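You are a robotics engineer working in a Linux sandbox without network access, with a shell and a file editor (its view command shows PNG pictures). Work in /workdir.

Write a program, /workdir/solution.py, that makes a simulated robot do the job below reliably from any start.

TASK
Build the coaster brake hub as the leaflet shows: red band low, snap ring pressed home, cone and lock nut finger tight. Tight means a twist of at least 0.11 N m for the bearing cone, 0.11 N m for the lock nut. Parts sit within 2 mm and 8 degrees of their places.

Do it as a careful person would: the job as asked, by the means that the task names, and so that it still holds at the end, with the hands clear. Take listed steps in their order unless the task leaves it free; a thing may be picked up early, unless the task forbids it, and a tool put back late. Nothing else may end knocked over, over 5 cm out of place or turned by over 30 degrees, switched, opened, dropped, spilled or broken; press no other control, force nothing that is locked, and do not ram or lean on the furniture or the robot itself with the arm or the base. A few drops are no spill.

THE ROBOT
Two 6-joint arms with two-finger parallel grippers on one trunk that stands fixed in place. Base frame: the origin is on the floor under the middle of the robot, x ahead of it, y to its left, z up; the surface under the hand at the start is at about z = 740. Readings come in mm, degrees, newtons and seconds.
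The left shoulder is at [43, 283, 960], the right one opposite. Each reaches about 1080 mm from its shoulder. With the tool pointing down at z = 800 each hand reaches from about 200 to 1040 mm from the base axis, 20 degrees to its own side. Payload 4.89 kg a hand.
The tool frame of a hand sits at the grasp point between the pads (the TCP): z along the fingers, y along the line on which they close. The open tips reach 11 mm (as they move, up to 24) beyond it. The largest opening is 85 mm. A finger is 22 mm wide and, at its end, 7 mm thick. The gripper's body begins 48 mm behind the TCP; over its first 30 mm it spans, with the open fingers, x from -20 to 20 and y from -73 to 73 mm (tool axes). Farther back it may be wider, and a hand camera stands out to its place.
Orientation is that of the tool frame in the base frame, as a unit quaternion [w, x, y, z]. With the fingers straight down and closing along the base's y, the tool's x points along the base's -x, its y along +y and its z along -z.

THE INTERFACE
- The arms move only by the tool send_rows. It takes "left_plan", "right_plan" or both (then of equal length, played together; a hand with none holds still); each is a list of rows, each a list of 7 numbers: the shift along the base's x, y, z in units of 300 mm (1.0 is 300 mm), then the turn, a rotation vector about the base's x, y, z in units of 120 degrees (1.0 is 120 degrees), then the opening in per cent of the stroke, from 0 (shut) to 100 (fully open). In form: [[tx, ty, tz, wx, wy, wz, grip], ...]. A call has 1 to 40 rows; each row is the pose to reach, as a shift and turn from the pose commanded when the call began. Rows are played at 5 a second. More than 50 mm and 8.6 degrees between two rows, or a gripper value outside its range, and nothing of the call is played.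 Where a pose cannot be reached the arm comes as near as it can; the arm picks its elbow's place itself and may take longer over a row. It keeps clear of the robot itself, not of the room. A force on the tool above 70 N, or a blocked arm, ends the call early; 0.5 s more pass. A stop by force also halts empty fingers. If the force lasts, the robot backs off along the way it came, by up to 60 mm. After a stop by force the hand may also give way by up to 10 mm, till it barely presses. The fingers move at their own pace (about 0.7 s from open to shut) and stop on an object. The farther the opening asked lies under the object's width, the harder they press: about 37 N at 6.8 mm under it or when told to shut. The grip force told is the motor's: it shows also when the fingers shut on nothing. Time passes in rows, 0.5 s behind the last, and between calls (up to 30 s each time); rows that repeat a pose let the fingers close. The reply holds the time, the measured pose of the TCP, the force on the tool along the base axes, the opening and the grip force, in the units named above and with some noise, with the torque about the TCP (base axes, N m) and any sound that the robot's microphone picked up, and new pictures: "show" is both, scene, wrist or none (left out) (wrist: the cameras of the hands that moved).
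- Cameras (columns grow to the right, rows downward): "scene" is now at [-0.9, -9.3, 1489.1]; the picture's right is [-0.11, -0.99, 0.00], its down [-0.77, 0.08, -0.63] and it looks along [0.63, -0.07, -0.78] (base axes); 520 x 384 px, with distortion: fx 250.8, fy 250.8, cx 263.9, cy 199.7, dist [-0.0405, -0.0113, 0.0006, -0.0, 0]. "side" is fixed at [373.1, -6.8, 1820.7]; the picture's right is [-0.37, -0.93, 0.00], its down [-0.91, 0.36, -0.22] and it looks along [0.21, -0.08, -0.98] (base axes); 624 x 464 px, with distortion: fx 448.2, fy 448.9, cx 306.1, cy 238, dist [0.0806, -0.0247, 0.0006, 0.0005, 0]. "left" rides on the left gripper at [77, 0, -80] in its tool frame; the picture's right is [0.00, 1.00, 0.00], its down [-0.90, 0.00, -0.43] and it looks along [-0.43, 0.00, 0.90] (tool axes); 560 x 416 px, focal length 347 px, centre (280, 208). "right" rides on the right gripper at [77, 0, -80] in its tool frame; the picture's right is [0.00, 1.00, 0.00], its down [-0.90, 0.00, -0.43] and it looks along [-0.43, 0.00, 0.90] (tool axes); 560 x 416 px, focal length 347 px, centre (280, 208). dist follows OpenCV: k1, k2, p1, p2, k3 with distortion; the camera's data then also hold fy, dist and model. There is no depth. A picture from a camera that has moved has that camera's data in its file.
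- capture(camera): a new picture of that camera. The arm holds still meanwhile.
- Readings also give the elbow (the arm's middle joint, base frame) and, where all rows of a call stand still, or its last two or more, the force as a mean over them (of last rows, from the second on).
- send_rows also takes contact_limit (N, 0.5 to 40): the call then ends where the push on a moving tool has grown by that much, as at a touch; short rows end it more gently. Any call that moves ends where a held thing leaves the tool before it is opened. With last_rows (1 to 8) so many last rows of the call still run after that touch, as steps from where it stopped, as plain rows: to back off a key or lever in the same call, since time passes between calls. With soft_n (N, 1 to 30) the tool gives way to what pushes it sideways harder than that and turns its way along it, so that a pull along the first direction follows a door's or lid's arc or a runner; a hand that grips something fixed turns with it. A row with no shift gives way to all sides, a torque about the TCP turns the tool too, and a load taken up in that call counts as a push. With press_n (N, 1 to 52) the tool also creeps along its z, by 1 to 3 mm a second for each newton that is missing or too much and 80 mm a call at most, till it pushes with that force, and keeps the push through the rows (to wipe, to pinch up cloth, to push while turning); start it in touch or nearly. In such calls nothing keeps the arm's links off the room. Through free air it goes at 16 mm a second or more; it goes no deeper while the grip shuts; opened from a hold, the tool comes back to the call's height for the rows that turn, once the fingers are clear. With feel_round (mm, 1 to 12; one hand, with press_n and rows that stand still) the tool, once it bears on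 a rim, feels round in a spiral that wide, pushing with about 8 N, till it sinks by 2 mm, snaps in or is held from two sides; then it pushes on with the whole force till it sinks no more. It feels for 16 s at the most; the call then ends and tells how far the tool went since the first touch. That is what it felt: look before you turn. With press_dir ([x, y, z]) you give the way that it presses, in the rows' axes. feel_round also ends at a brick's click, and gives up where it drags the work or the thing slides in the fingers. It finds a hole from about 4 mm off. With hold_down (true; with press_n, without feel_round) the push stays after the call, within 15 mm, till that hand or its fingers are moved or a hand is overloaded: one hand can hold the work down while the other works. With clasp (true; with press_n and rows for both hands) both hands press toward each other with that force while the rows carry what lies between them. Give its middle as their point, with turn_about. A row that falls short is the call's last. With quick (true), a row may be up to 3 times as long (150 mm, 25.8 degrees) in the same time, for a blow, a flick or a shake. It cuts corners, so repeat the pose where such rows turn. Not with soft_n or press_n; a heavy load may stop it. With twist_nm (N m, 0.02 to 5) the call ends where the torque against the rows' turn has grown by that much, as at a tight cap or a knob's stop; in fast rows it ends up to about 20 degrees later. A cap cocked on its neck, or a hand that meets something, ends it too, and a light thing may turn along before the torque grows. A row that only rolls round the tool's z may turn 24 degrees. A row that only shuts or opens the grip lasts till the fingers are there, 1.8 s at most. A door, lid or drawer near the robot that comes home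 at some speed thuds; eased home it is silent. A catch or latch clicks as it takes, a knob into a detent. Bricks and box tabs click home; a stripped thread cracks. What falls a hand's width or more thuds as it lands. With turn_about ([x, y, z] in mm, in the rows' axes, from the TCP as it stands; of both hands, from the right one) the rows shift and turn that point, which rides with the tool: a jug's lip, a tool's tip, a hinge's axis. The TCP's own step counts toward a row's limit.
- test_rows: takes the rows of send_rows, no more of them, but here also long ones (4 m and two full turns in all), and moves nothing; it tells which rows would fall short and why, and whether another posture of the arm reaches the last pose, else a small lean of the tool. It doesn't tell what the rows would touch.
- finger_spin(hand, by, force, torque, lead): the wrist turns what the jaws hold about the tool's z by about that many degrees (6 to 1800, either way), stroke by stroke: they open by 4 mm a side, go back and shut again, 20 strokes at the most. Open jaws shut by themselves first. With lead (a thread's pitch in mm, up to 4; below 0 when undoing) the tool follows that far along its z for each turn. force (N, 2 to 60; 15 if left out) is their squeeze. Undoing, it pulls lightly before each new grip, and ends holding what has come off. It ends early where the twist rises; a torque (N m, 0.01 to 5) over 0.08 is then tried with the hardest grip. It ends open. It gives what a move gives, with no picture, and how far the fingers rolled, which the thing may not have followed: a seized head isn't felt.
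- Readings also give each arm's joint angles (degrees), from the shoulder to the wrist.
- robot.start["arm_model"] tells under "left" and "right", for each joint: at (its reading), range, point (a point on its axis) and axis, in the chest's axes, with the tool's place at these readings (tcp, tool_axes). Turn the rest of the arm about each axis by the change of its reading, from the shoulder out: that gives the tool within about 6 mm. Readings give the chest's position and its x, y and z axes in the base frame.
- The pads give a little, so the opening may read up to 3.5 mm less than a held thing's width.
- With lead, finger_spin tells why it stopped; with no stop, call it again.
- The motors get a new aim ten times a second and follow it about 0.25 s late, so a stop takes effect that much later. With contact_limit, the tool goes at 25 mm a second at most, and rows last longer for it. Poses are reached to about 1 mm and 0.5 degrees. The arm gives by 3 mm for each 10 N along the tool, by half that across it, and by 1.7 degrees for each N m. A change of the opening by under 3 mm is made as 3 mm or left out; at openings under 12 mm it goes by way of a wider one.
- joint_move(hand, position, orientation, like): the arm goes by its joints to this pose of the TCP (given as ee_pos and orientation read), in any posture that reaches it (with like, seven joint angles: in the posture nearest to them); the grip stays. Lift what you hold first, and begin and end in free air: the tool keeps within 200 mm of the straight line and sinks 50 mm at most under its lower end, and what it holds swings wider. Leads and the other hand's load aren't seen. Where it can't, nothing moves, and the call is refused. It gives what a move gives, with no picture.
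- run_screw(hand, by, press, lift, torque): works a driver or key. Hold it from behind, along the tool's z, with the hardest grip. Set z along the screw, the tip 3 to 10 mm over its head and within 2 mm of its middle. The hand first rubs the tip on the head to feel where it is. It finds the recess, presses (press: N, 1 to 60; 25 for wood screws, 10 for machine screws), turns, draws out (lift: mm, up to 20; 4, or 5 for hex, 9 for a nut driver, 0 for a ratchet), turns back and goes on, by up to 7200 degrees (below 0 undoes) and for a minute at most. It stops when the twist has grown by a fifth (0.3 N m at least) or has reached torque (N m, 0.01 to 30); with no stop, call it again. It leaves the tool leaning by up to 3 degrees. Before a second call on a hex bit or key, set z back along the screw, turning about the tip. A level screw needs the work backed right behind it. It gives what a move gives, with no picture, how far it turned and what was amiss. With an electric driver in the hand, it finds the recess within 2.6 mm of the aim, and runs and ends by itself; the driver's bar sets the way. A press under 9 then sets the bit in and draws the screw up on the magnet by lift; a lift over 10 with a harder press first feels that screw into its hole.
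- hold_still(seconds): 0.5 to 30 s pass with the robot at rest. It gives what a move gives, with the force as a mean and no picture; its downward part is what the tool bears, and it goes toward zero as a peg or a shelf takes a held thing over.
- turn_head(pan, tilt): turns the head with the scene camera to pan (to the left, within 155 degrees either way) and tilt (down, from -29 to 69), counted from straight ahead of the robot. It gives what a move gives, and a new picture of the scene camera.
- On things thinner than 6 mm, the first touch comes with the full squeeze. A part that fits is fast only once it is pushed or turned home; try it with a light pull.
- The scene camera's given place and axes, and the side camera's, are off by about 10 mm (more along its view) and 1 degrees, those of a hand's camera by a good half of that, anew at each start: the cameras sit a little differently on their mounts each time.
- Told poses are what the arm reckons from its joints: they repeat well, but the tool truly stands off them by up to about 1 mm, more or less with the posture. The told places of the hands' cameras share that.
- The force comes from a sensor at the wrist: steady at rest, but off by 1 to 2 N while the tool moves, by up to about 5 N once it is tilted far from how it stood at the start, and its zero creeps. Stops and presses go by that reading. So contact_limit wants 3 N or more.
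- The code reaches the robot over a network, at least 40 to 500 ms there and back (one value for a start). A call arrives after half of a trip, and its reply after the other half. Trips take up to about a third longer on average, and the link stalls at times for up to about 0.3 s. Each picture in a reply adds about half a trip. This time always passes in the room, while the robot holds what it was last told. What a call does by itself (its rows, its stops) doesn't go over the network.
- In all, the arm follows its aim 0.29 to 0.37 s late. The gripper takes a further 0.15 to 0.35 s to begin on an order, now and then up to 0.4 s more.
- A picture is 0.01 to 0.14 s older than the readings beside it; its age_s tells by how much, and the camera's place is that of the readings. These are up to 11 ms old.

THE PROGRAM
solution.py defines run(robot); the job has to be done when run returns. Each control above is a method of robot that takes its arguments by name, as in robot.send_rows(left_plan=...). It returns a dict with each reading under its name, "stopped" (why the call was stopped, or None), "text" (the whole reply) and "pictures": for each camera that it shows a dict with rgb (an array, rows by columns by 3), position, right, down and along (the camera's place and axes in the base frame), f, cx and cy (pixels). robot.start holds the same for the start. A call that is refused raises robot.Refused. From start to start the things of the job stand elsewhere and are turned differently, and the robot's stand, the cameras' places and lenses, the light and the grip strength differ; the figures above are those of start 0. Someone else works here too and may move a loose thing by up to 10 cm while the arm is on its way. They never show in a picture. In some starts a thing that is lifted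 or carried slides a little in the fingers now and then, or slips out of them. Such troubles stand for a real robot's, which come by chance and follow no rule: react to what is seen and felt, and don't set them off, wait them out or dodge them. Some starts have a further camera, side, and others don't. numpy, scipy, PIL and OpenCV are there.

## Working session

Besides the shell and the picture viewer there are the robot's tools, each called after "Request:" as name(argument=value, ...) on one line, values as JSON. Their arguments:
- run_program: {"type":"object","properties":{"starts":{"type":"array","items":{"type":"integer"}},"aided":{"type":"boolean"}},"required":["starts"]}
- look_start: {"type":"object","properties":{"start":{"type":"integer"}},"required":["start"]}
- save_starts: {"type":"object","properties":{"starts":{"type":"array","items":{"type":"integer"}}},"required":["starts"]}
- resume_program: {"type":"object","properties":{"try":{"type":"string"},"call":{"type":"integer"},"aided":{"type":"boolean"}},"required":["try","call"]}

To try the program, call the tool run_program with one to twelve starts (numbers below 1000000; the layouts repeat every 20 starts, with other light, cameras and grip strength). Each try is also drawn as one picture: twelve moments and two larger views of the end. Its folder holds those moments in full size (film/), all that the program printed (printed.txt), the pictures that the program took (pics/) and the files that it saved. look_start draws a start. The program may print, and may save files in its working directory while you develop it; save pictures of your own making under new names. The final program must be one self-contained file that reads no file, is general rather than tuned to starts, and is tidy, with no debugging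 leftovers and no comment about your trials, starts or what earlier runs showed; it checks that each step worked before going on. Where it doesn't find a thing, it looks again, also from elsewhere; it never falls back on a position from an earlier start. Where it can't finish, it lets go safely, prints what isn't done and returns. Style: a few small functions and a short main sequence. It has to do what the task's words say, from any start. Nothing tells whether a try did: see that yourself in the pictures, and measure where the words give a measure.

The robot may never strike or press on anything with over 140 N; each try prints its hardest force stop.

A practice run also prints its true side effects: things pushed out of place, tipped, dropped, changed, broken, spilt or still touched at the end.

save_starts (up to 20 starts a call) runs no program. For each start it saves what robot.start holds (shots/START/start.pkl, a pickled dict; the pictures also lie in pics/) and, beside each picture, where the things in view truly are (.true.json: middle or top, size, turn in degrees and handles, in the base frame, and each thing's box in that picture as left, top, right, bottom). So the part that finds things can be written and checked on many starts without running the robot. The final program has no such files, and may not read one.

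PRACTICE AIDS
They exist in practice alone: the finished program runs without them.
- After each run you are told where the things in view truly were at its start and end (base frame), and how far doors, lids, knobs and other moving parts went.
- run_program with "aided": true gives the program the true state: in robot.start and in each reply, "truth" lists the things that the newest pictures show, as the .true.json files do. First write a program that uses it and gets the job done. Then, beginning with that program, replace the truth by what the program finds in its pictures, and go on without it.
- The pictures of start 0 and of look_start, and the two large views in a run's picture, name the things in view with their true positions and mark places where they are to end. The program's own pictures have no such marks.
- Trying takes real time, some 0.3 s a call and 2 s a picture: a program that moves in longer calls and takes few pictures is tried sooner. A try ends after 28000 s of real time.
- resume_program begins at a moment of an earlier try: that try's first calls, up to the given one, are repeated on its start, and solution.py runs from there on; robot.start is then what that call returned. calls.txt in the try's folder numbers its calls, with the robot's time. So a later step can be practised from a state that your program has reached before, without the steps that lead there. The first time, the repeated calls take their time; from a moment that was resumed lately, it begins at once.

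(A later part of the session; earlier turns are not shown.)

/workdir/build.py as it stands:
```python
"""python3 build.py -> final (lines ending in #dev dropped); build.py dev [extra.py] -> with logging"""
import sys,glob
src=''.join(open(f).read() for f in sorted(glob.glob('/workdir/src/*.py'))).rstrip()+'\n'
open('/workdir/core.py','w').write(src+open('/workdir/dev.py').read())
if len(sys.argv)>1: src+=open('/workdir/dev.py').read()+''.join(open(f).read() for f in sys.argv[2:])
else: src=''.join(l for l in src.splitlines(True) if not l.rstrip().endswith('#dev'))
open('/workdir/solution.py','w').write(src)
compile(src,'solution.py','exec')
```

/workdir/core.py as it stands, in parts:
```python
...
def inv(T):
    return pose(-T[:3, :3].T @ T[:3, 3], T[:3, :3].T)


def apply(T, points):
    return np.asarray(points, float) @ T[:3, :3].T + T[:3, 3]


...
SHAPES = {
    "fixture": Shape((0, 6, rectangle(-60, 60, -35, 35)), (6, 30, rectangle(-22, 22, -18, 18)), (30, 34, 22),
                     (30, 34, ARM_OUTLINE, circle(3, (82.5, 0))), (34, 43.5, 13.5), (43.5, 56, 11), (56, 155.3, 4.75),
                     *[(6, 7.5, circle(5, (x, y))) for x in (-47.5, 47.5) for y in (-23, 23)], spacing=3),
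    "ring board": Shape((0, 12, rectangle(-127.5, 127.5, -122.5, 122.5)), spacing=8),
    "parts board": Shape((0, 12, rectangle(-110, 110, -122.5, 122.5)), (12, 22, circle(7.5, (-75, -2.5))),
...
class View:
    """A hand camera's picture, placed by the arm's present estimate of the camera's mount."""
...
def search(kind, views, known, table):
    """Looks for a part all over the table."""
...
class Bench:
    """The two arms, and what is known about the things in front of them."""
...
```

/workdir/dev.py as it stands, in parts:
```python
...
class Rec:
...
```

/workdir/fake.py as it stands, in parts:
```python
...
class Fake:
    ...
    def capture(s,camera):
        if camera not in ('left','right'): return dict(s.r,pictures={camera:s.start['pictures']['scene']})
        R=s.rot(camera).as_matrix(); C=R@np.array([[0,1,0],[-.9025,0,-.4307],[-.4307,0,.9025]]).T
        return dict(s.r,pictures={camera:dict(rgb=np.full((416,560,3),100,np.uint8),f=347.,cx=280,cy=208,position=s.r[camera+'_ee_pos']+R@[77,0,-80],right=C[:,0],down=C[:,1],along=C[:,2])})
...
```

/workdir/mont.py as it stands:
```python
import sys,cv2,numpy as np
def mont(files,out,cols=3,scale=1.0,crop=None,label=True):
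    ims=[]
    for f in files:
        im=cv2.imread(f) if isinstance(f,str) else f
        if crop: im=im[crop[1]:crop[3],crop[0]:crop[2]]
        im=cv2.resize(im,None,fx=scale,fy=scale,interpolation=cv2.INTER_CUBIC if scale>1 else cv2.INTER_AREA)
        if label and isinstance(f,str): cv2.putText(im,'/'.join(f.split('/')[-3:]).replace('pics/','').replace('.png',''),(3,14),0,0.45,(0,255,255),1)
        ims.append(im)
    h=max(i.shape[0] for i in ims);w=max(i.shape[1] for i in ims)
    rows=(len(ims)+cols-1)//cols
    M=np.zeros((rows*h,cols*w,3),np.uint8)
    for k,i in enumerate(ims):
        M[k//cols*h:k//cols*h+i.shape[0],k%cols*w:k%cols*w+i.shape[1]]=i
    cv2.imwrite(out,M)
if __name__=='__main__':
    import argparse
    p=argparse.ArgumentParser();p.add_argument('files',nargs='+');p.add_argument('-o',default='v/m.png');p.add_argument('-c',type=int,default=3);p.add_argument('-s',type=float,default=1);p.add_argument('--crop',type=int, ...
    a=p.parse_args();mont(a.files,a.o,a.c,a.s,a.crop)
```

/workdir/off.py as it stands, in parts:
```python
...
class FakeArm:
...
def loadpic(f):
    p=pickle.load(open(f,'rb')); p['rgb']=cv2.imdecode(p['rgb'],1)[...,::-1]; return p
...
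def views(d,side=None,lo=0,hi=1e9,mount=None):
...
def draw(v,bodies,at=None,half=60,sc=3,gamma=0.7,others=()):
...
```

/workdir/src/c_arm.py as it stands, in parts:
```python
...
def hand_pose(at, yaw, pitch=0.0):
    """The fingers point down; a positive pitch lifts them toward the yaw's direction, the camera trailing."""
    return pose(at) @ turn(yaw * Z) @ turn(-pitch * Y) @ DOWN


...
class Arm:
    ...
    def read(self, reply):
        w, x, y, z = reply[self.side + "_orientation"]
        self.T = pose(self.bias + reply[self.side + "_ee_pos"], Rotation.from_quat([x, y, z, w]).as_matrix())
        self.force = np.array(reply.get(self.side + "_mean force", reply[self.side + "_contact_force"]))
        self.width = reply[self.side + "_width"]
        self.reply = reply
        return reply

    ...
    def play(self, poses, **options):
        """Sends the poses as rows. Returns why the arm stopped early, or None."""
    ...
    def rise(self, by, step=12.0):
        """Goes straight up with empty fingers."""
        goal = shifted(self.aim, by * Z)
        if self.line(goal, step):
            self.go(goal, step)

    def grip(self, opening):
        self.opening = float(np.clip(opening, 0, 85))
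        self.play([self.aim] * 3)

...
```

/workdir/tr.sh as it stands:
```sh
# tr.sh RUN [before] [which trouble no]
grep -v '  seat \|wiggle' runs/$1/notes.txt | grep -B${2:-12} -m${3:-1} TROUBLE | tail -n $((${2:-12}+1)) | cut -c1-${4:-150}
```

```bash
cd /workdir && cat > t17.py <<'E'
# believed (nominal) height of held part minus truth, with bias
from off import *
import sys
for d in sys.argv[1:]:
    L=open(d+'/notes.txt').read().split('\n'); kind=None; bias={}; out={'left':[],'right':[]}; seen={'left':[],'right':[]}
    for i,l in enumerate(L):
        if m:=re.search(r'\] (left|right) 0',l): side=m[1]
        if m:=re.search(r'bias \[(.*?)\]',l): bias[side]=np.array(m[1].split(),float)
        if m:=re.search(r'STEP \d+ (.*) t=',l): kind=m[1]
        if m:=re.search(r'plan (\w+) pitch (\S+).*held \[(.*?)\].*tilts (\d+) (\d+)',l): side,pitch,held,tl=m[1],m[2],np.array(m[3].split(),float),(m[4],m[5])
        if m:=re.search(r'grip (\S+) \[(.*?)\]',l): gerr=np.array(m[2].split(),float)
        if m:=re.search(r'seated \S+ \[.*?\] \[(.*?)\]',l): seen[side].append(float(m[1].split()[2]))
        if (m:=re.match(r'\[(\d+)\]   in hand (\S+) \((\S+)\) \[(.*?)\] \[(.*?)\]',l)) and kind!='brake shoe' and 'axle' in L[i+1]:
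            p=loadpic(d+'/pk/%04d.pkl'%int(m[1])); a=FakeArm(side); a.width=p['width']; a.bias=bias[side]; v=View(p,a)
            ts=[t for t in p['truth'] if t['name']==kind]; 
            if not ts: continue
            t=min(ts,key=lambda t:np.linalg.norm(t['centre']-v.tool[:3,3]))
            R=inv(hand_pose((0,0,0),0,float(pitch)))[:3,:3]
            bel=apply(v.tool,held+R@(SHAPES[kind].middle*[0,0,1]))-gerr[2]*Z
            out[side].append(bel[2]-np.mean(t['foot_top_z'])) 
    for s in out: print(d[9:],s,'bias',bias[s].round(1),'believed-true z',np.round(out[s],1),'seated z',np.round(seen[s],1))
E
python3 t17.py runs/024_*; grep "^54[5-8] " runs/024_start12/log.txt | cut -c1-150
```

```text
start0 left bias [ 0.3 -0.8 -0.5] believed-true z [0.2 0.4] seated z [ 0.7 -0.2]
start0 right bias [ 0.1 -0.2  0.3] believed-true z [-0.3 -0.3 -0.6 -0.8 -0.6 -0.6 -0.2 -0.4 -0.9 -0.6 -0.3 -0.9 -0.1] seated z [-1.6 -0.1  1.6 -1.2 -0.5 -0.8  0.4  0.5 -0.1  0.6  0.7  0.6  3.1]
start11 left bias [-0.   0.5 -0.8] believed-true z [1.1] seated z [-0.5 -1.2]
start11 right bias [-0.   0.5  0.7] believed-true z [ 0.  -0.8 -0.5 -0.9 -0.  -1.  -0.9 -0.7 -0.8 -1.1  2.  -1.2] seated z [-1.7  0.9  1.8 -0.9 -0.6  0.3  0.8  0.3  0.7  1.   1.4  0.3  3.8  4. ]
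start12 left bias [-0.4 -1.2 -1.3] believed-true z [-0.4  0.6 -0.3  0.9  0.7  0.5] seated z [-0.9 -0.4  0.9 -0.7  0.4 -1.5]
start12 right bias [-0.2 -0.7  1.3] believed-true z [-0.9 -0.5  0.4 -0.9] seated z [ 1.3 -1.7 -0.8 -0.8  0.4 -0.2]
start14 left bias [-0.2  0.6 -0.5] believed-true z [1.1 0.7 0.  0.1 1.2 0.8 0.8] seated z [-1.4  0.1  1.   0.2  0.6 -1.9  6.8 -0.3]
start14 right bias [-0.3  0.2  0.1] believed-true z [-1.3 -0.5  0.4 -0.9 -0.9 -1.6] seated z [ 1.8 -1.6 -0.9 -0.6 -0.  -0.4  0.4  1.4]
start15 left bias [-0.2 -0.1 -1.9] believed-true z [-0.1  0.7] seated z [-1.   0.4 -0.6]
start15 right bias [ 0.  -0.1  0.5] believed-true z [-0.8 -0.5  1.2] seated z [ 0.4 -1.3 -0.8  0.4]
start3 left bias [ 0.  -0.4 -1. ] believed-true z [0.2 0.1 0.5 0.5 0.6 0.3] seated z [-1.1 -2.2  1.7 -0.9  0. ]
start3 right bias [-0.1 -0.1  1.1] believed-true z [ 0.  -0.3 -0.7 -1.   0.2] seated z [ 1.  -1.5 -0.5 -0.5  0.2  0.4  0.7]
start5 left bias [ 0.2  0.2 -1.1] believed-true z [-0.2  0.4] seated z [-1.8 -1.4]
start5 right bias [ 0.2 -0.2  2.4] believed-true z [-0.5 -0.1  0.4  0.7] seated z [ 4.1  1.2 -0.6 -0.2 -1.   0.8]
start7 left bias [-0.2 -0.3 -0.8] believed-true z [] seated z []
start7 right bias [-0.2  0.2  1.1] believed-true z [-0.3 -1.2  1.5 -0.2  0.3 -0.7  0.6 -0.7  0.1  1.9  1.7 -0.7 -0.5 -0.4 -0.8] seated z [-0.8  0.   3.7  1.  -0.9  0.1 -0.3  1.   1.7  0.4  1.4  0.9 -1.2  1.6  1.   2.4]
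545 1088 None capture {'camera': 'left'} None None None None taken
546 1089 1094.4 send_rows {'left_plan': 3} [717.9, 243.2, 814.4] 31.9 [-0.4, -0.1, -0.3] [0.03, -0.07, 0.01] 
547 1090 1096.8 send_rows {'left_plan': 8, 'contact_limit': 8} [718.2, 243.2, 789.7] 31.9 [0.0, -0.2, -0.2] [0.05, 0.0, 0.0] 
548 1092 1098.7 send_rows {'left_plan': 3} [718.1, 242.4, 791.3] 0.0 [-0.4, -1.8, 3.8] [-0.01, 0.04, 0.01] 
```

```bash
cd /workdir && bash tr.sh 024_start5 14 4 120; grep -n "^40[2-8] " runs/024_start5/log.txt | cut -c1-200; sed -n '400,412p' runs/024_start5/calls.txt | cut -c1-100; python3 - <<'E'
from off import *
V={v.n:v for v in views('runs/024_start5')}
print([n for n in V if 360<n<470])
V2={v.n:v for v in views('runs/024_start14',lo=555,hi=575)}; print(list(V2))
ims=[draw(V[n],[],at=(550.8,-9.7,810),half=70,sc=3) for n in V if 366<n<374]
ims+=[draw(V[n],[],at=(625,-86,775),half=70,sc=3) for n in V if 382<n<392]
ims+=[draw(v,[],at=(571,-382,762),half=35,sc=6) for v in list(V2.values())[1:4]]
mont(ims,'v/m.png',4,1.0)
E
```

```text
[536]    sink  0.2 [0.4 0.4 0.6]
[537]   grip 46.8 [0.53 0.25 0.2 ] [-0.43  0.21  4.09]
[541]   in hand 0.60 (0.60) [-0.49 -0.03 -0.64] [-0.01  0.07  0.  ] width 46.8
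[541]   axle 0.00 [0. 0. 0.]
[542]    settle 0.35 [  0.11   0.02 120.04]
[543]    sink  0.7 [-0.7  0.2 -2.2]
[543]    settle 0.35 [-0.09  0.32 33.74]
[544]    sink : the force on the tool change 4.0 [ 0.1  0.  -1.7]
[561]    feel  [-3.29 -0.28  3.44] [-0.31 -0.06  1.26]
[562]    sink  the force on the tool changed 4.3 [ 1.2 -0.3 -1.8]
[579]    feel  [-3.09 -1.38  3.14] [-0.2   0.3   0.92]
[580]    sink  the force on the tool changed 4.2 [ 0.9  0.2 -1.3]
[597]    feel  it sank and bears again, or is held from two side [1.61 0.02 3.14] [-0.29 -0.01  1.16]
[598]    sink  the force on the tool changed 3.9 [-0.2  0.3 -2. ]
[598] TROUBLE the hub shell does not go down
394:402 777 809.9 send_rows {'right_plan': 23, 'contact_limit': 8} [550.2, -10.3, 891.4] 46.5 [-0.5, 0.8, -1.5] [-0.13, -0.07, 0.02] 
395:403 778 811.0 send_rows {'right_plan': 2} [550.2, -10.3, 891.5] 46.5 [-0.1, 0.6, -1.3] [-0.09, -0.01, 0.01] 
396:404 779 812.0 send_rows {'right_plan': 2} [549.3, -9.1, 891.7] 46.5 [-0.1, 0.5, -1.9] [-0.07, -0.01, 0.01] 
397:405 780 813.2 send_rows {'right_plan': 2} [549.3, -10.3, 890.6] 46.5 [-0.4, 0.2, -2.4] [-0.03, -0.05, 0.01] 
398:406 781 814.2 send_rows {'right_plan': 2} [550.1, -10.2, 891.1] 46.5 [0.1, -0.1, -1.5] [0.0, 0.02, 0.0] 
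399:407 785 816.8 send_rows {'right_plan': 10, 'contact_limit': 8} [550.0, -10.2, 861.2] 46.5 [0.4, -0.2, -1.9] [0.01, 0.06, 0.01] stopped in row 10 (right hand): the force on the tool changed by as m
400:408 787 818.1 send_rows {'right_plan': 3} [550.8, -10.1, 861.2] 46.5 [0.1, -0.2, 3.2] [0.04, 0.16, 0.01] 
400 803.4 s send_rows
401 804.5 s send_rows
402 809.9 s send_rows
403 811.0 s send_rows
404 812.0 s send_rows
405 813.2 s send_rows
406 814.2 s send_rows
407 816.8 s send_rows
408 818.1 s send_rows
409 819.5 s send_rows
410 820.8 s send_rows
411 822.1 s send_rows
412 823.4 s send_rows
[370, 372, 385, 387, 391, 397, 466]
[556, 559, 561, 564, 570]
```

View /workdir/v/m.png

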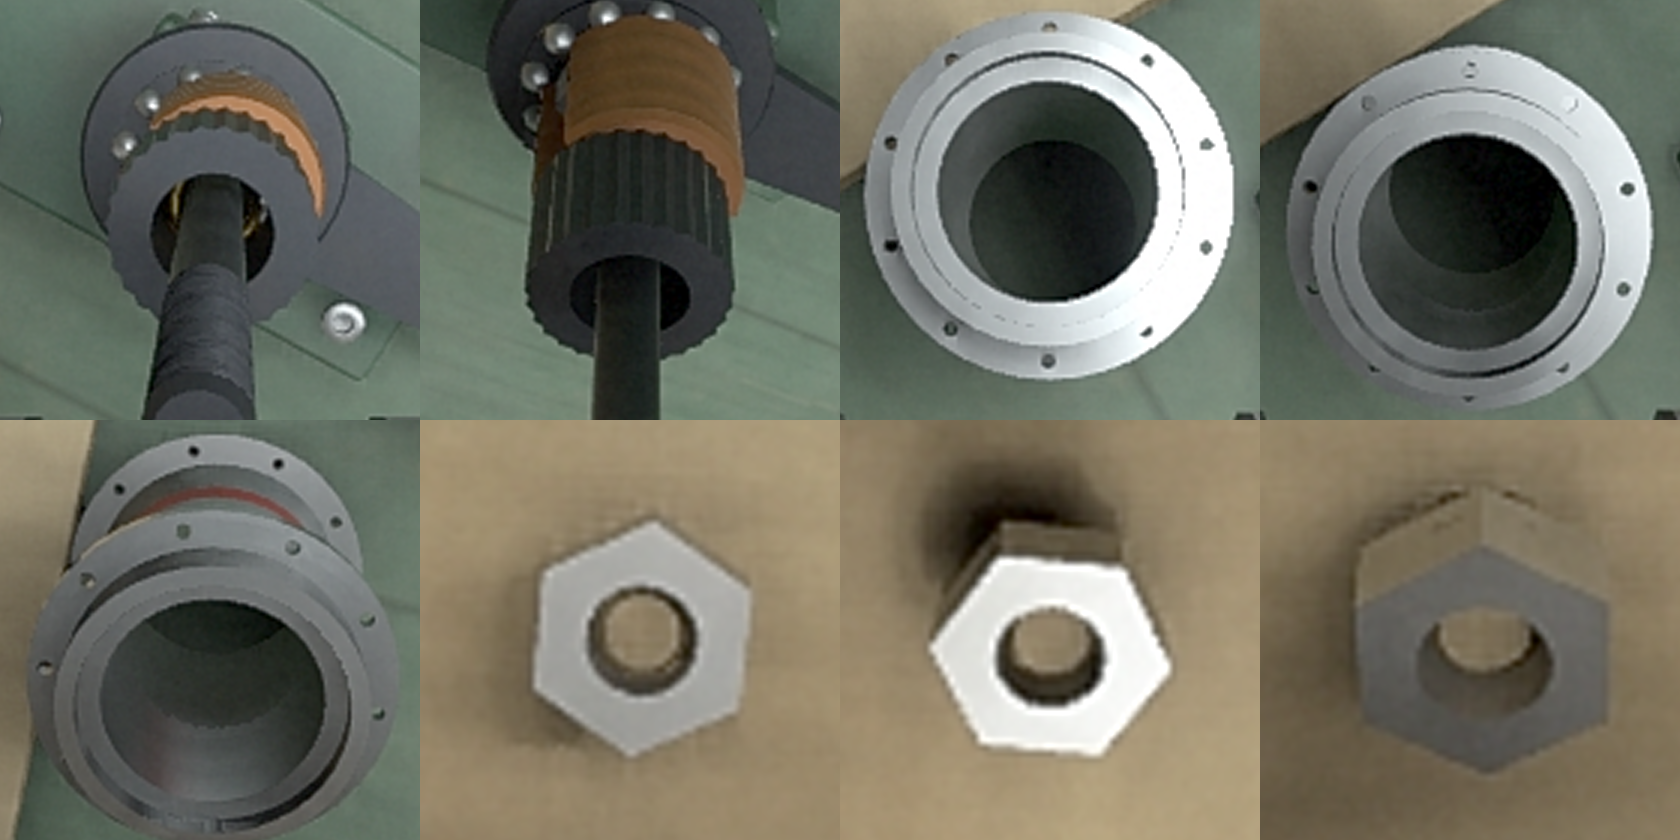

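```bash
cd /workdir && mkdir -p exp && ls runs/024_start5/st runs/024_start14/st | tr '\n' ' ' && cat > exp/x1.py <<'E'
def tru(robot, cam, *kinds):
    ts = robot.capture(camera=cam).get('truth') or []
    return [(t['name'], t['centre'], t['tilt'], t['foot_top_z']) for t in ts if t['name'] in kinds and t['centre'][2] > 770]
def run(robot):
    robot = Rec(robot); bench = Bench(robot); arm = bench.arms[1]
    print(arm.T[:3,3], arm.width)
    if arm.width > 40:
        K = ('hub shell', 'large ball ring', 'clutch cone', 'brake shoe')
        arm.opening = 39
        print(tru(robot, 'scene', *K))
        arm.play([arm.aim]*8, press_n=12); print(arm.T[:3,3], arm.force, tru(robot, 'scene', *K))
        arm.grip(56); arm.rise(40); print(tru(robot, 'scene', *K))
    else:
        for k in range(7):
            r = arm.read(robot.finger_spin(hand='right', by=300, force=15, torque=0.2, lead=1.0))
            print(r['time_s'], arm.T[:3,3], arm.width, arm.force, r['text'].split('\n')[-3:], tru(robot, 'scene', 'bearing cone'))
E
python3 build.py dev exp/x1.py
```

```text
runs/024_start14/st: 00_0065.pkl 01_0089.pkl 02_0114.pkl 03_0144.pkl 04_0175.pkl 05_0202.pkl 06_0228.pkl 07_0265.pkl 08_0291.pkl 09_0318.pkl 10_0347.pkl 11_0402.pkl 12_0435.pkl 12_0494.pkl 13_0526.pkl 14_0557.pkl  runs/024_start5/st: 00_0065.pkl 01_0091.pkl 02_0118.pkl 03_0148.pkl 03_0204.pkl 04_0230.pkl 04_0312.pkl 05_0345.pkl 06_0373.pkl 06_0521.pkl 
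```

Request:
resume_program(try="024_start5", call=407, aided=true)

```text
start 5: the program ran to its end; ended at 823 s after 6 calls; force stops 0; side effects: none; picture: runs/025_start5/film.png
truly, at the start (base frame, mm): large dust cover middle [584.0, 175.0, 764.0], turned -73.0 degrees; large ball ring middle [558.0, 261.0, 765.0], turned -73.0 degrees; clutch spring middle [470.0, -129.0, 747.0], turned 146.0 degrees; brake shoe middle [579.0, -187.0, 765.0], turned 149.0 degrees; brake shoe middle [510.0, -225.0, 765.0], turned 111.0 degrees; clutch cone middle [778.0, -273.0, 752.0], turned 30.0 degrees; hub shell middle [625.0, -86.0, 775.0], turned -85.0 degrees; large ball ring middle [722.0, 306.0, 765.0], turned -73.0 degrees; driver middle [677.0, -375.0, 760.0], turned 143.0 degrees; small dust cover middle [619.0, 369.0, 763.0], turned -73.0 degrees; hub sprocket middle [675.0, 203.0, 765.0], turned -73.0 degrees; small ball ring middle [644.0, 287.0, 764.0], turned -73.0 degrees; snap ring middle [533.0, 342.0, 764.0], turned -73.0 degrees; bearing cone middle [331.0, -207.0, 745.0], turned 41.0 degrees; lock nut middle [525.0, -290.0, 762.0], turned -90.0 degrees; ring board middle [638.0, 283.0, 753.0], turned -73.0 degrees
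truly, at the end (base frame, mm): large dust cover middle [550.0, -10.0, 776.0], turned -156.0 degrees; large ball ring middle [551.0, -10.0, 781.0], turned -107.0 degrees; clutch spring middle [551.0, -9.0, 803.0], turned 162.0 degrees; brake shoe middle [559.0, -10.0, 798.0], turned -88.0 degrees; brake shoe middle [541.0, -10.0, 798.0], turned 88.0 degrees; clutch cone middle [550.0, -10.0, 819.0], turned 58.0 degrees; hub shell middle [551.0, -10.0, 813.0], turned -68.0 degrees; large ball ring middle [722.0, 306.0, 765.0], turned -73.0 degrees; driver middle [677.0, -375.0, 760.0], turned 143.0 degrees; small dust cover middle [619.0, 369.0, 763.0], turned -73.0 degrees; hub sprocket middle [675.0, 203.0, 765.0], turned -73.0 degrees; small ball ring middle [644.0, 287.0, 764.0], turned -73.0 degrees; snap ring middle [533.0, 342.0, 764.0], turned -73.0 degrees; bearing cone middle [331.0, -207.0, 745.0], turned 41.0 degrees; lock nut middle [525.0, -290.0, 762.0], turned -90.0 degrees; hub parts board middle [612.0, -225.0, 754.0], turned -90.0 degrees
[550.1 -10.2 861.4] 46.5
[('large ball ring', [551.0, -10.0, 781.0], 0, [778.0, 784.0]), ('brake shoe', [559.0, -10.0, 798.0], 0, [785.0, 811.0]), ('brake shoe', [541.0, -10.0, 798.0], 0, [785.0, 811.0]), ('clutch cone', [550.0, -10.0, 819.0], 0, [807.0, 831.0]), ('hub shell', [551.0, -10.0, 813.0], 0, [778.0, 848.0])]
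[550.5 -10.  861.3] [-1.52 -2.08  8.86] [('large ball ring', [551.0, -10.0, 781.0], 0, [778.0, 785.0]), ('brake shoe', [559.0, -10.0, 798.0], 0, [785.0, 811.0]), ('brake shoe', [541.0, -10.0, 798.0], 0, [785.0, 811.0]), ('clutch cone', [550.0, -10.0, 819.0], 0, [807.0, 831.0]), ('hub shell', [551.0, -10.0, 813.0], 0, [778.0, 848.0])]
[('large ball ring', [551.0, -10.0, 781.0], 0, [778.0, 784.0]), ('brake shoe', [559.0, -10.0, 798.0], 0, [785.0, 811.0]), ('brake shoe', [541.0, -10.0, 798.0], 0, [785.0, 811.0]), ('clutch cone', [550.0, -10.0, 819.0], 0, [807.0, 831.0]), ('hub shell', [551.0, -10.0, 813.0], 0, [778.0, 848.0])]
```

Request:
resume_program(try="024_start14", call=547, aided=true)

```text
start 14: the program ran to its end; ended at 1247 s after 14 calls; force stops 0; side effects: none; picture: runs/026_start14/film.png
truly, at the start (base frame, mm): large dust cover middle [538.0, 215.0, 764.0], turned -117.0 degrees; large ball ring middle [579.0, 295.0, 765.0], turned -117.0 degrees; clutch spring middle [815.0, -3.0, 747.0], turned 79.0 degrees; brake shoe middle [589.0, -135.0, 753.0], turned -24.0 degrees; brake shoe middle [578.0, -263.0, 765.0], turned -102.0 degrees; clutch cone middle [886.0, -168.0, 752.0], turned 102.0 degrees; hub shell middle [733.0, -439.0, 787.0], turned -114.0 degrees; large ball ring middle [728.0, 212.0, 765.0], turned -117.0 degrees; driver middle [816.0, -103.0, 760.0], turned 118.0 degrees; small dust cover middle [698.0, 329.0, 763.0], turned -117.0 degrees; hub sprocket middle [622.0, 171.0, 765.0], turned -117.0 degrees; small ball ring middle [659.0, 253.0, 764.0], turned -117.0 degrees; snap ring middle [618.0, 370.0, 764.0], turned -117.0 degrees; bearing cone middle [779.0, -239.0, 757.0], turned -92.0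 degrees; lock nut middle [571.0, -382.0, 762.0], turned -97.0 degrees; ring board middle [651.0, 255.0, 753.0], turned -117.0 degrees
truly, at the end (base frame, mm): large dust cover middle [650.0, -60.0, 776.0], turned -179.0 degrees; large ball ring middle [651.0, -60.0, 781.0], turned -121.0 degrees; clutch spring middle [649.0, -60.0, 803.0], turned 156.0 degrees; brake shoe middle [659.0, -60.0, 798.0], turned -89.0 degrees; brake shoe middle [641.0, -60.0, 798.0], turned 88.0 degrees; clutch cone middle [650.0, -60.0, 819.0], turned -169.0 degrees; hub shell middle [651.0, -60.0, 813.0], turned -84.0 degrees; large ball ring middle [650.0, -60.0, 847.0], turned -147.0 degrees; driver middle [651.0, -60.0, 844.0], turned 121.0 degrees; small dust cover middle [651.0, -60.0, 855.0], turned -147.0 degrees; hub sprocket middle [650.0, -60.0, 858.0], turned -119.0 degrees; small ball ring middle [650.0, -60.0, 863.0], turned -157.0 degrees; snap ring middle [651.0, -60.0, 861.0], turned -148.0 degrees; bearing cone middle [650.0, -60.0, 872.0], turned -76.0 degrees; lock nut middle [571.0, -382.0, 762.0], turned -97.0 degrees; hub parts board middle [665.0, -328.0, 754.0], turned -97.0 degrees
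[650.2 -59.9 897.5] 24.9
1099.1 [650.2 -59.8 896.8] 37.5 [ 0.45 -0.18 -0.46] ['head pan, tilt: [0.5, 47.0]', 'fingers rolled: 300.0', 'strokes: 3'] [('bearing cone', [650.0, -60.0, 875.0], 0, [870.0, 881.0])]
1127.7 [650.3 -60.3 896.9] 37.5 [ 1.35 -0.32  0.14] ['head pan, tilt: [0.5, 47.0]', 'fingers rolled: 300.0', 'strokes: 3'] [('bearing cone', [650.0, -60.0, 874.0], 0, [869.0, 880.0])]
1157.2 [650.6 -60.3 896.5] 37.5 [ 0.71 -0.16 -0.01] ['head pan, tilt: [0.5, 47.0]', 'fingers rolled: 300.0', 'strokes: 4'] [('bearing cone', [650.0, -60.0, 873.0], 0, [868.0, 879.0])]
1177.2 [650.3 -60.  896.1] 37.5 [ 0.75 -0.76  0.24] ['head pan, tilt: [0.5, 47.0]', 'fingers rolled: 300.0', 'strokes: 3'] [('bearing cone', [650.0, -60.0, 873.0], 0, [867.0, 878.0])]
1220.5 [650.2 -60.3 896.3] 37.5 [-0.17 -0.63 -0.32] ['fingers rolled: 229.0', 'strokes: 5', 'stopped: the twist at the wrist rose to the torque asked for'] [('bearing cone', [650.0, -60.0, 872.0], 0, [866.0, 877.0])]
1233.8 [650.  -60.3 896.4] 37.5 [ 0.5  -0.21 -0.1 ] ['fingers rolled: 1.0', 'strokes: 2', 'stopped: the twist at the wrist rose to the torque asked for'] [('bearing cone', [650.0, -60.0, 872.0], 0, [866.0, 877.0])]
1247.0 [650.  -60.2 896.5] 37.5 [ 0.56 -0.27  0.22] ['fingers rolled: 0.0', 'strokes: 2', 'stopped: the twist at the wrist rose to the torque asked for'] [('bearing cone', [650.0, -60.0, 872.0], 0, [866.0, 877.0])]
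```

```bash
cd /workdir
for s in 0 3 7 11 12 14; do echo "s$s" $(grep -h "bias" runs/024_start$s/notes.txt | sed 's/.*bias//'); grep -A40 "STEP 11" runs/024_start$s/notes.txt | grep -v "wiggle\|seat \|settle\|axle\|inspect\|hover\|found\|in hand" | head -14 | cut -c1-125 | sed 's/the force on the tool changed/F/; s/held.*//'; done
```

```text
s0 [ 0.06 -0.18 0.32] [ 0.29 -0.8 -0.46]
[646] STEP 11 snap ring t=1468
[651]   plan left pitch 0 side -4 
[656]    sink  0.3 [ 0.  -0.7  0.5]
[657]   grip 42.0 [-0.2  -0.75  0.28] [ 0.27 -0.73  0.49]
[662]    sink  -0.4 [ 0.2 -0.7  0.2]
[664]    sink  0.3 [-0.6 -0.5  1.2]
[671]    sink  1.3 [-0.3 -0.4  1.8]
[672]    press 15 [ 0.47 -1.02 -0.85] [-1.83  0.48 13.66] 33.2 False
[673]    press 30 [ 0.37 -0.82 -1.95] [-4.52  1.39 28.  ] 34.3 True
[680]   seated 0.49 [0.49 0.42 0.36] [ 0.11 -0.07 -0.24] [-0.68 -0.96  0.04] [([551.0, -160.0, 861.0], -123.0, 0, [860.0, 863
[680] STEP 12 small ball ring t=1542
[684]   plan right pitch 0 side 7.5 
[690]    sink  0.4 [-0.7 -0.2 -0.4]
[691]   grip 22.8 [-0.12 -0.4   0.44] [-0.49 -0.13  0.31]
s3 [-0.14 -0.06 1.12] [ 0.04 -0.38 -1.05]
[384] STEP 11 snap ring t=846
[389]   plan left pitch 0 side 4 
[394]    sink  0.1 [ 0.  -0.2 -0.6]
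[395]   grip 42.0 [0.01 0.55 0.09] [ 0.25  0.13 -0.42]
[400]    sink  -0.2 [ 0.3 -0.4 -0.6]
[401]    sink  0.5 [-0.4  0.   0.5]
[412]    sink  1.1 [0.8 0.  1.5]
[413]    press 15 [ 0.5  -0.3  -1.44] [ 0.05  2.03 14.02] 34.7 False
[414]    press 30 [ 1.1  -0.8  -2.04] [-1.78  2.78 28.2 ] 36.4 False
[415]    press 42 [ 1.9  -0.3  -2.14] [-3.95  5.11 37.81] 36.4 True
[423]   seated 0.51 [0.51 0.41 0.3 ] [-0.15 -0.03  0.02] [-1.33  2.66 -0.12] [([550.0, -111.0, 861.0], -77.0, 0, [860.0, 863.
[423] STEP 12 small ball ring t=926
[428]   plan left pitch 0 side 7.5 
[433]    sink  -0.2 [ 0.4 -0.2 -0.4]
s7 [-0.16 0.22 1.07] [-0.24 -0.33 -0.81]
[714] STEP 11 snap ring t=1497
[719]   plan right pitch 0 side 4 
[725]    sink  -0.3 [ 0.2 -0.2  0.3]
[726]   grip 42.0 [-0.32  0.19 -0.3 ] [ 0.29 -0.35  0.54]
[731]    sink  0.5 [-0.6 -0.7  0.6]
[735]    sink  0.4 [-0.2 -0.3  2.4]
[742]    sink : the force on the tool change 2.7 [ 0.  -0.5  1.2]
[743]    press 15 [ 1.42 -0.12  0.27] [-1.03 -2.65 13.62] 34.4 False
[744]    press 30 [ 1.72  0.18 -0.03] [-2.45 -3.08 24.74] 33.6 True
[751]   seated 0.56 [0.56 0.48 0.35] [ 0.93  1.32 -1.19] [ 1.25 -1.13  0.17] [([550.0, -159.0, 861.0], -102.0, 0, [860.0, 863
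[751] STEP 12 small ball ring t=1575
[757]   plan right pitch 0 side 7.5 
[763]    sink  0.3 [-0.3 -1.1  1.1]
[764]   grip 22.8 [0.36 0.44 0.29] [-0.19 -0.85  1.06]
s11 [-0.02 0.48 0.7 ] [-0. 0.54 -0.81]
[508] STEP 11 snap ring t=1148
[513]   plan right pitch 0 side 4 
[519]    sink  -0.5 [ 0.  -0.3  0.8]
[520]   grip 42.0 [ 0.29  0.09 -0.46] [-0.18 -0.31  0.98]
[525]    sink  0.0 [-0.7 -0.5  0.5]
[527]    sink  0.7 [-0.6 -1.   2.5]
[538]    sink : the force on the tool change 2.1 [-0.5 -0.2  1.7]
[539]    press 15 [ 0.62  0.28 -0.39] [-1.23 -0.33 13.2 ] 36.8 False
[540]    press 30 [ 1.02  0.28 -0.69] [-4.02 -2.08 28.42] 36.0 False
[541]    press 42 [ 0.42  0.18 -1.69] [-7.55 -3.92 40.58] 36.4 True
[548]   seated 0.57 [0.55 0.57 0.4 ] [0.28 1.41 1.05] [1.58 3.27 0.07] [([600.0, -159.0, 861.0], -87.0, 0, [860.0, 863.0])]
[548] STEP 12 small ball ring t=1236
[553]   plan right pitch 0 side 7.5 
[559]    sink  0.4 [0.1 0.2 0.8]
s12 [-0.17 -0.73 1.26] [-0.38 -1.2 -1.31]
[504] STEP 11 snap ring t=1013
[508]   plan left pitch 0 side 0 
[513]    sink  0.4 [ 0.2 -0.1  0.1]
[514]   grip 42.6 [-0.12 -0.33  0.42] [0.23 0.13 0.06]
[519]    sink  0.6 [-0.2 -0.2 -0.5]
[520]    sink  0.2 [-0.4 -0.1  0.7]
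[527]    sink  0.8 [0.3 0.  0.8]
[528]    press 15 [ 0.56 -0.9  -1.41] [-1.19  0.03 14.43] 34.6 False
[529]    press 30 [ 0.16 -1.2  -2.41] [-4.88  1.99 28.34] 34.6 True
[538]   seated 0.57 [0.57 0.45 0.3 ] [ 1.08 -0.61 -1.52] [ 1.09 -1.42  0.25] [([601.0, -60.0, 861.0], -124.0, 0, [860.0, 863.
[538] STEP 12 small ball ring t=1078
[542]   plan left pitch 0 side 7.5 
[547]    sink  0.2 [ 0.  -0.2 -0.2]
[548]   grip 0.0 [0.43 0.18 0.21] [-0.39 -1.41  2.65]
s14 [-0.3 0.21 0.1 ] [-0.23 0.59 -0.46]
[402] STEP 11 snap ring t=810
[406]   plan left pitch 0 side 0 
[411]    sink  0.1 [-0.1 -0.6  0.6]
[412]   grip 42.0 [ 0.4  -0.1   0.07] [-0.02 -0.45  0.55]
[417]    sink  0.5 [-0.3 -0.6  0.5]
[418]    sink  0.4 [-1.  -0.4  2.5]
[424]    sink  1.2 [ 0.3 -0.9  2.3]
[425]    press 15 [-0.05 -1.39 -0.96] [-1.84  0.03 13.58] 34.5 False
[426]    press 30 [-0.25 -1.49 -2.16] [-5.07  1.2  28.06] 35.1 True
[435]   seated 0.57 [0.57 0.47 0.29] [ 1.48 -0.6  -1.89] [-1.35 -1.7  -0.65] [([651.0, -60.0, 861.0], -148.0, 0, [860.0, 863.
[435] STEP 12 small ball ring t=872
[440]   plan left pitch 0 side 7.5 
[445]    sink  0.5 [-0.2 -0.5  0.2]
[446]   grip 0.0 [-0.27 -0.24  0.46] [-0.14 -0.76  3.71]
```

```bash
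cd /workdir && ls && wc -l src/*.py && cat build.py ed.py tr.sh
```

```text
ba0.py
build.py
cal0_right.npy
core.py
dev.py
ed.py
exp
fake.py
geo.py
lib0.py
mem.sh
mont.py
off.py
pics
pk.py
prof.py
runs
shots
show.py
solution.py
src
start0
t1.py
t10.py
t11.py
t12.py
t13.py
t14.py
t15.py
t16.py
t17.py
t2.py
t3.py
t4.py
t5.py
t6.py
t7.py
t8.py
t9.py
tr.sh
v
  190 src/a_geometry.py
   82 src/b_kit.py
  232 src/c_arm.py
  190 src/d_vision.py
  199 src/e_find.py
   75 src/f_plan.py
  238 src/g_bench.py
  233 src/h_job.py
 1439 total
"""python3 build.py -> final (lines ending in #dev dropped); build.py dev [extra.py] -> with logging"""
import sys,glob
src=''.join(open(f).read() for f in sorted(glob.glob('/workdir/src/*.py'))).rstrip()+'\n'
open('/workdir/core.py','w').write(src+open('/workdir/dev.py').read())
if len(sys.argv)>1: src+=open('/workdir/dev.py').read()+''.join(open(f).read() for f in sys.argv[2:])
else: src=''.join(l for l in src.splitlines(True) if not l.rstrip().endswith('#dev'))
open('/workdir/solution.py','w').write(src)
compile(src,'solution.py','exec')
def sub(f,a,b):
    f='/workdir/src/'+f+'.py'; s=open(f).read(); assert s.count(a)==1,(f,a,s.count(a)); open(f,'w').write(s.replace(a,b))
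def between(f,a,b,new):
    f='/workdir/src/'+f+'.py'; s=open(f).read(); i=s.index(a); j=s.index(b,i+1) if b else len(s); open(f,'w').write(s[:i]+new+s[j:])
# tr.sh RUN [before] [which trouble no]
grep -v '  seat \|wiggle' runs/$1/notes.txt | grep -B${2:-12} -m${3:-1} TROUBLE | tail -n $((${2:-12}+1)) | cut -c1-${4:-150}
```

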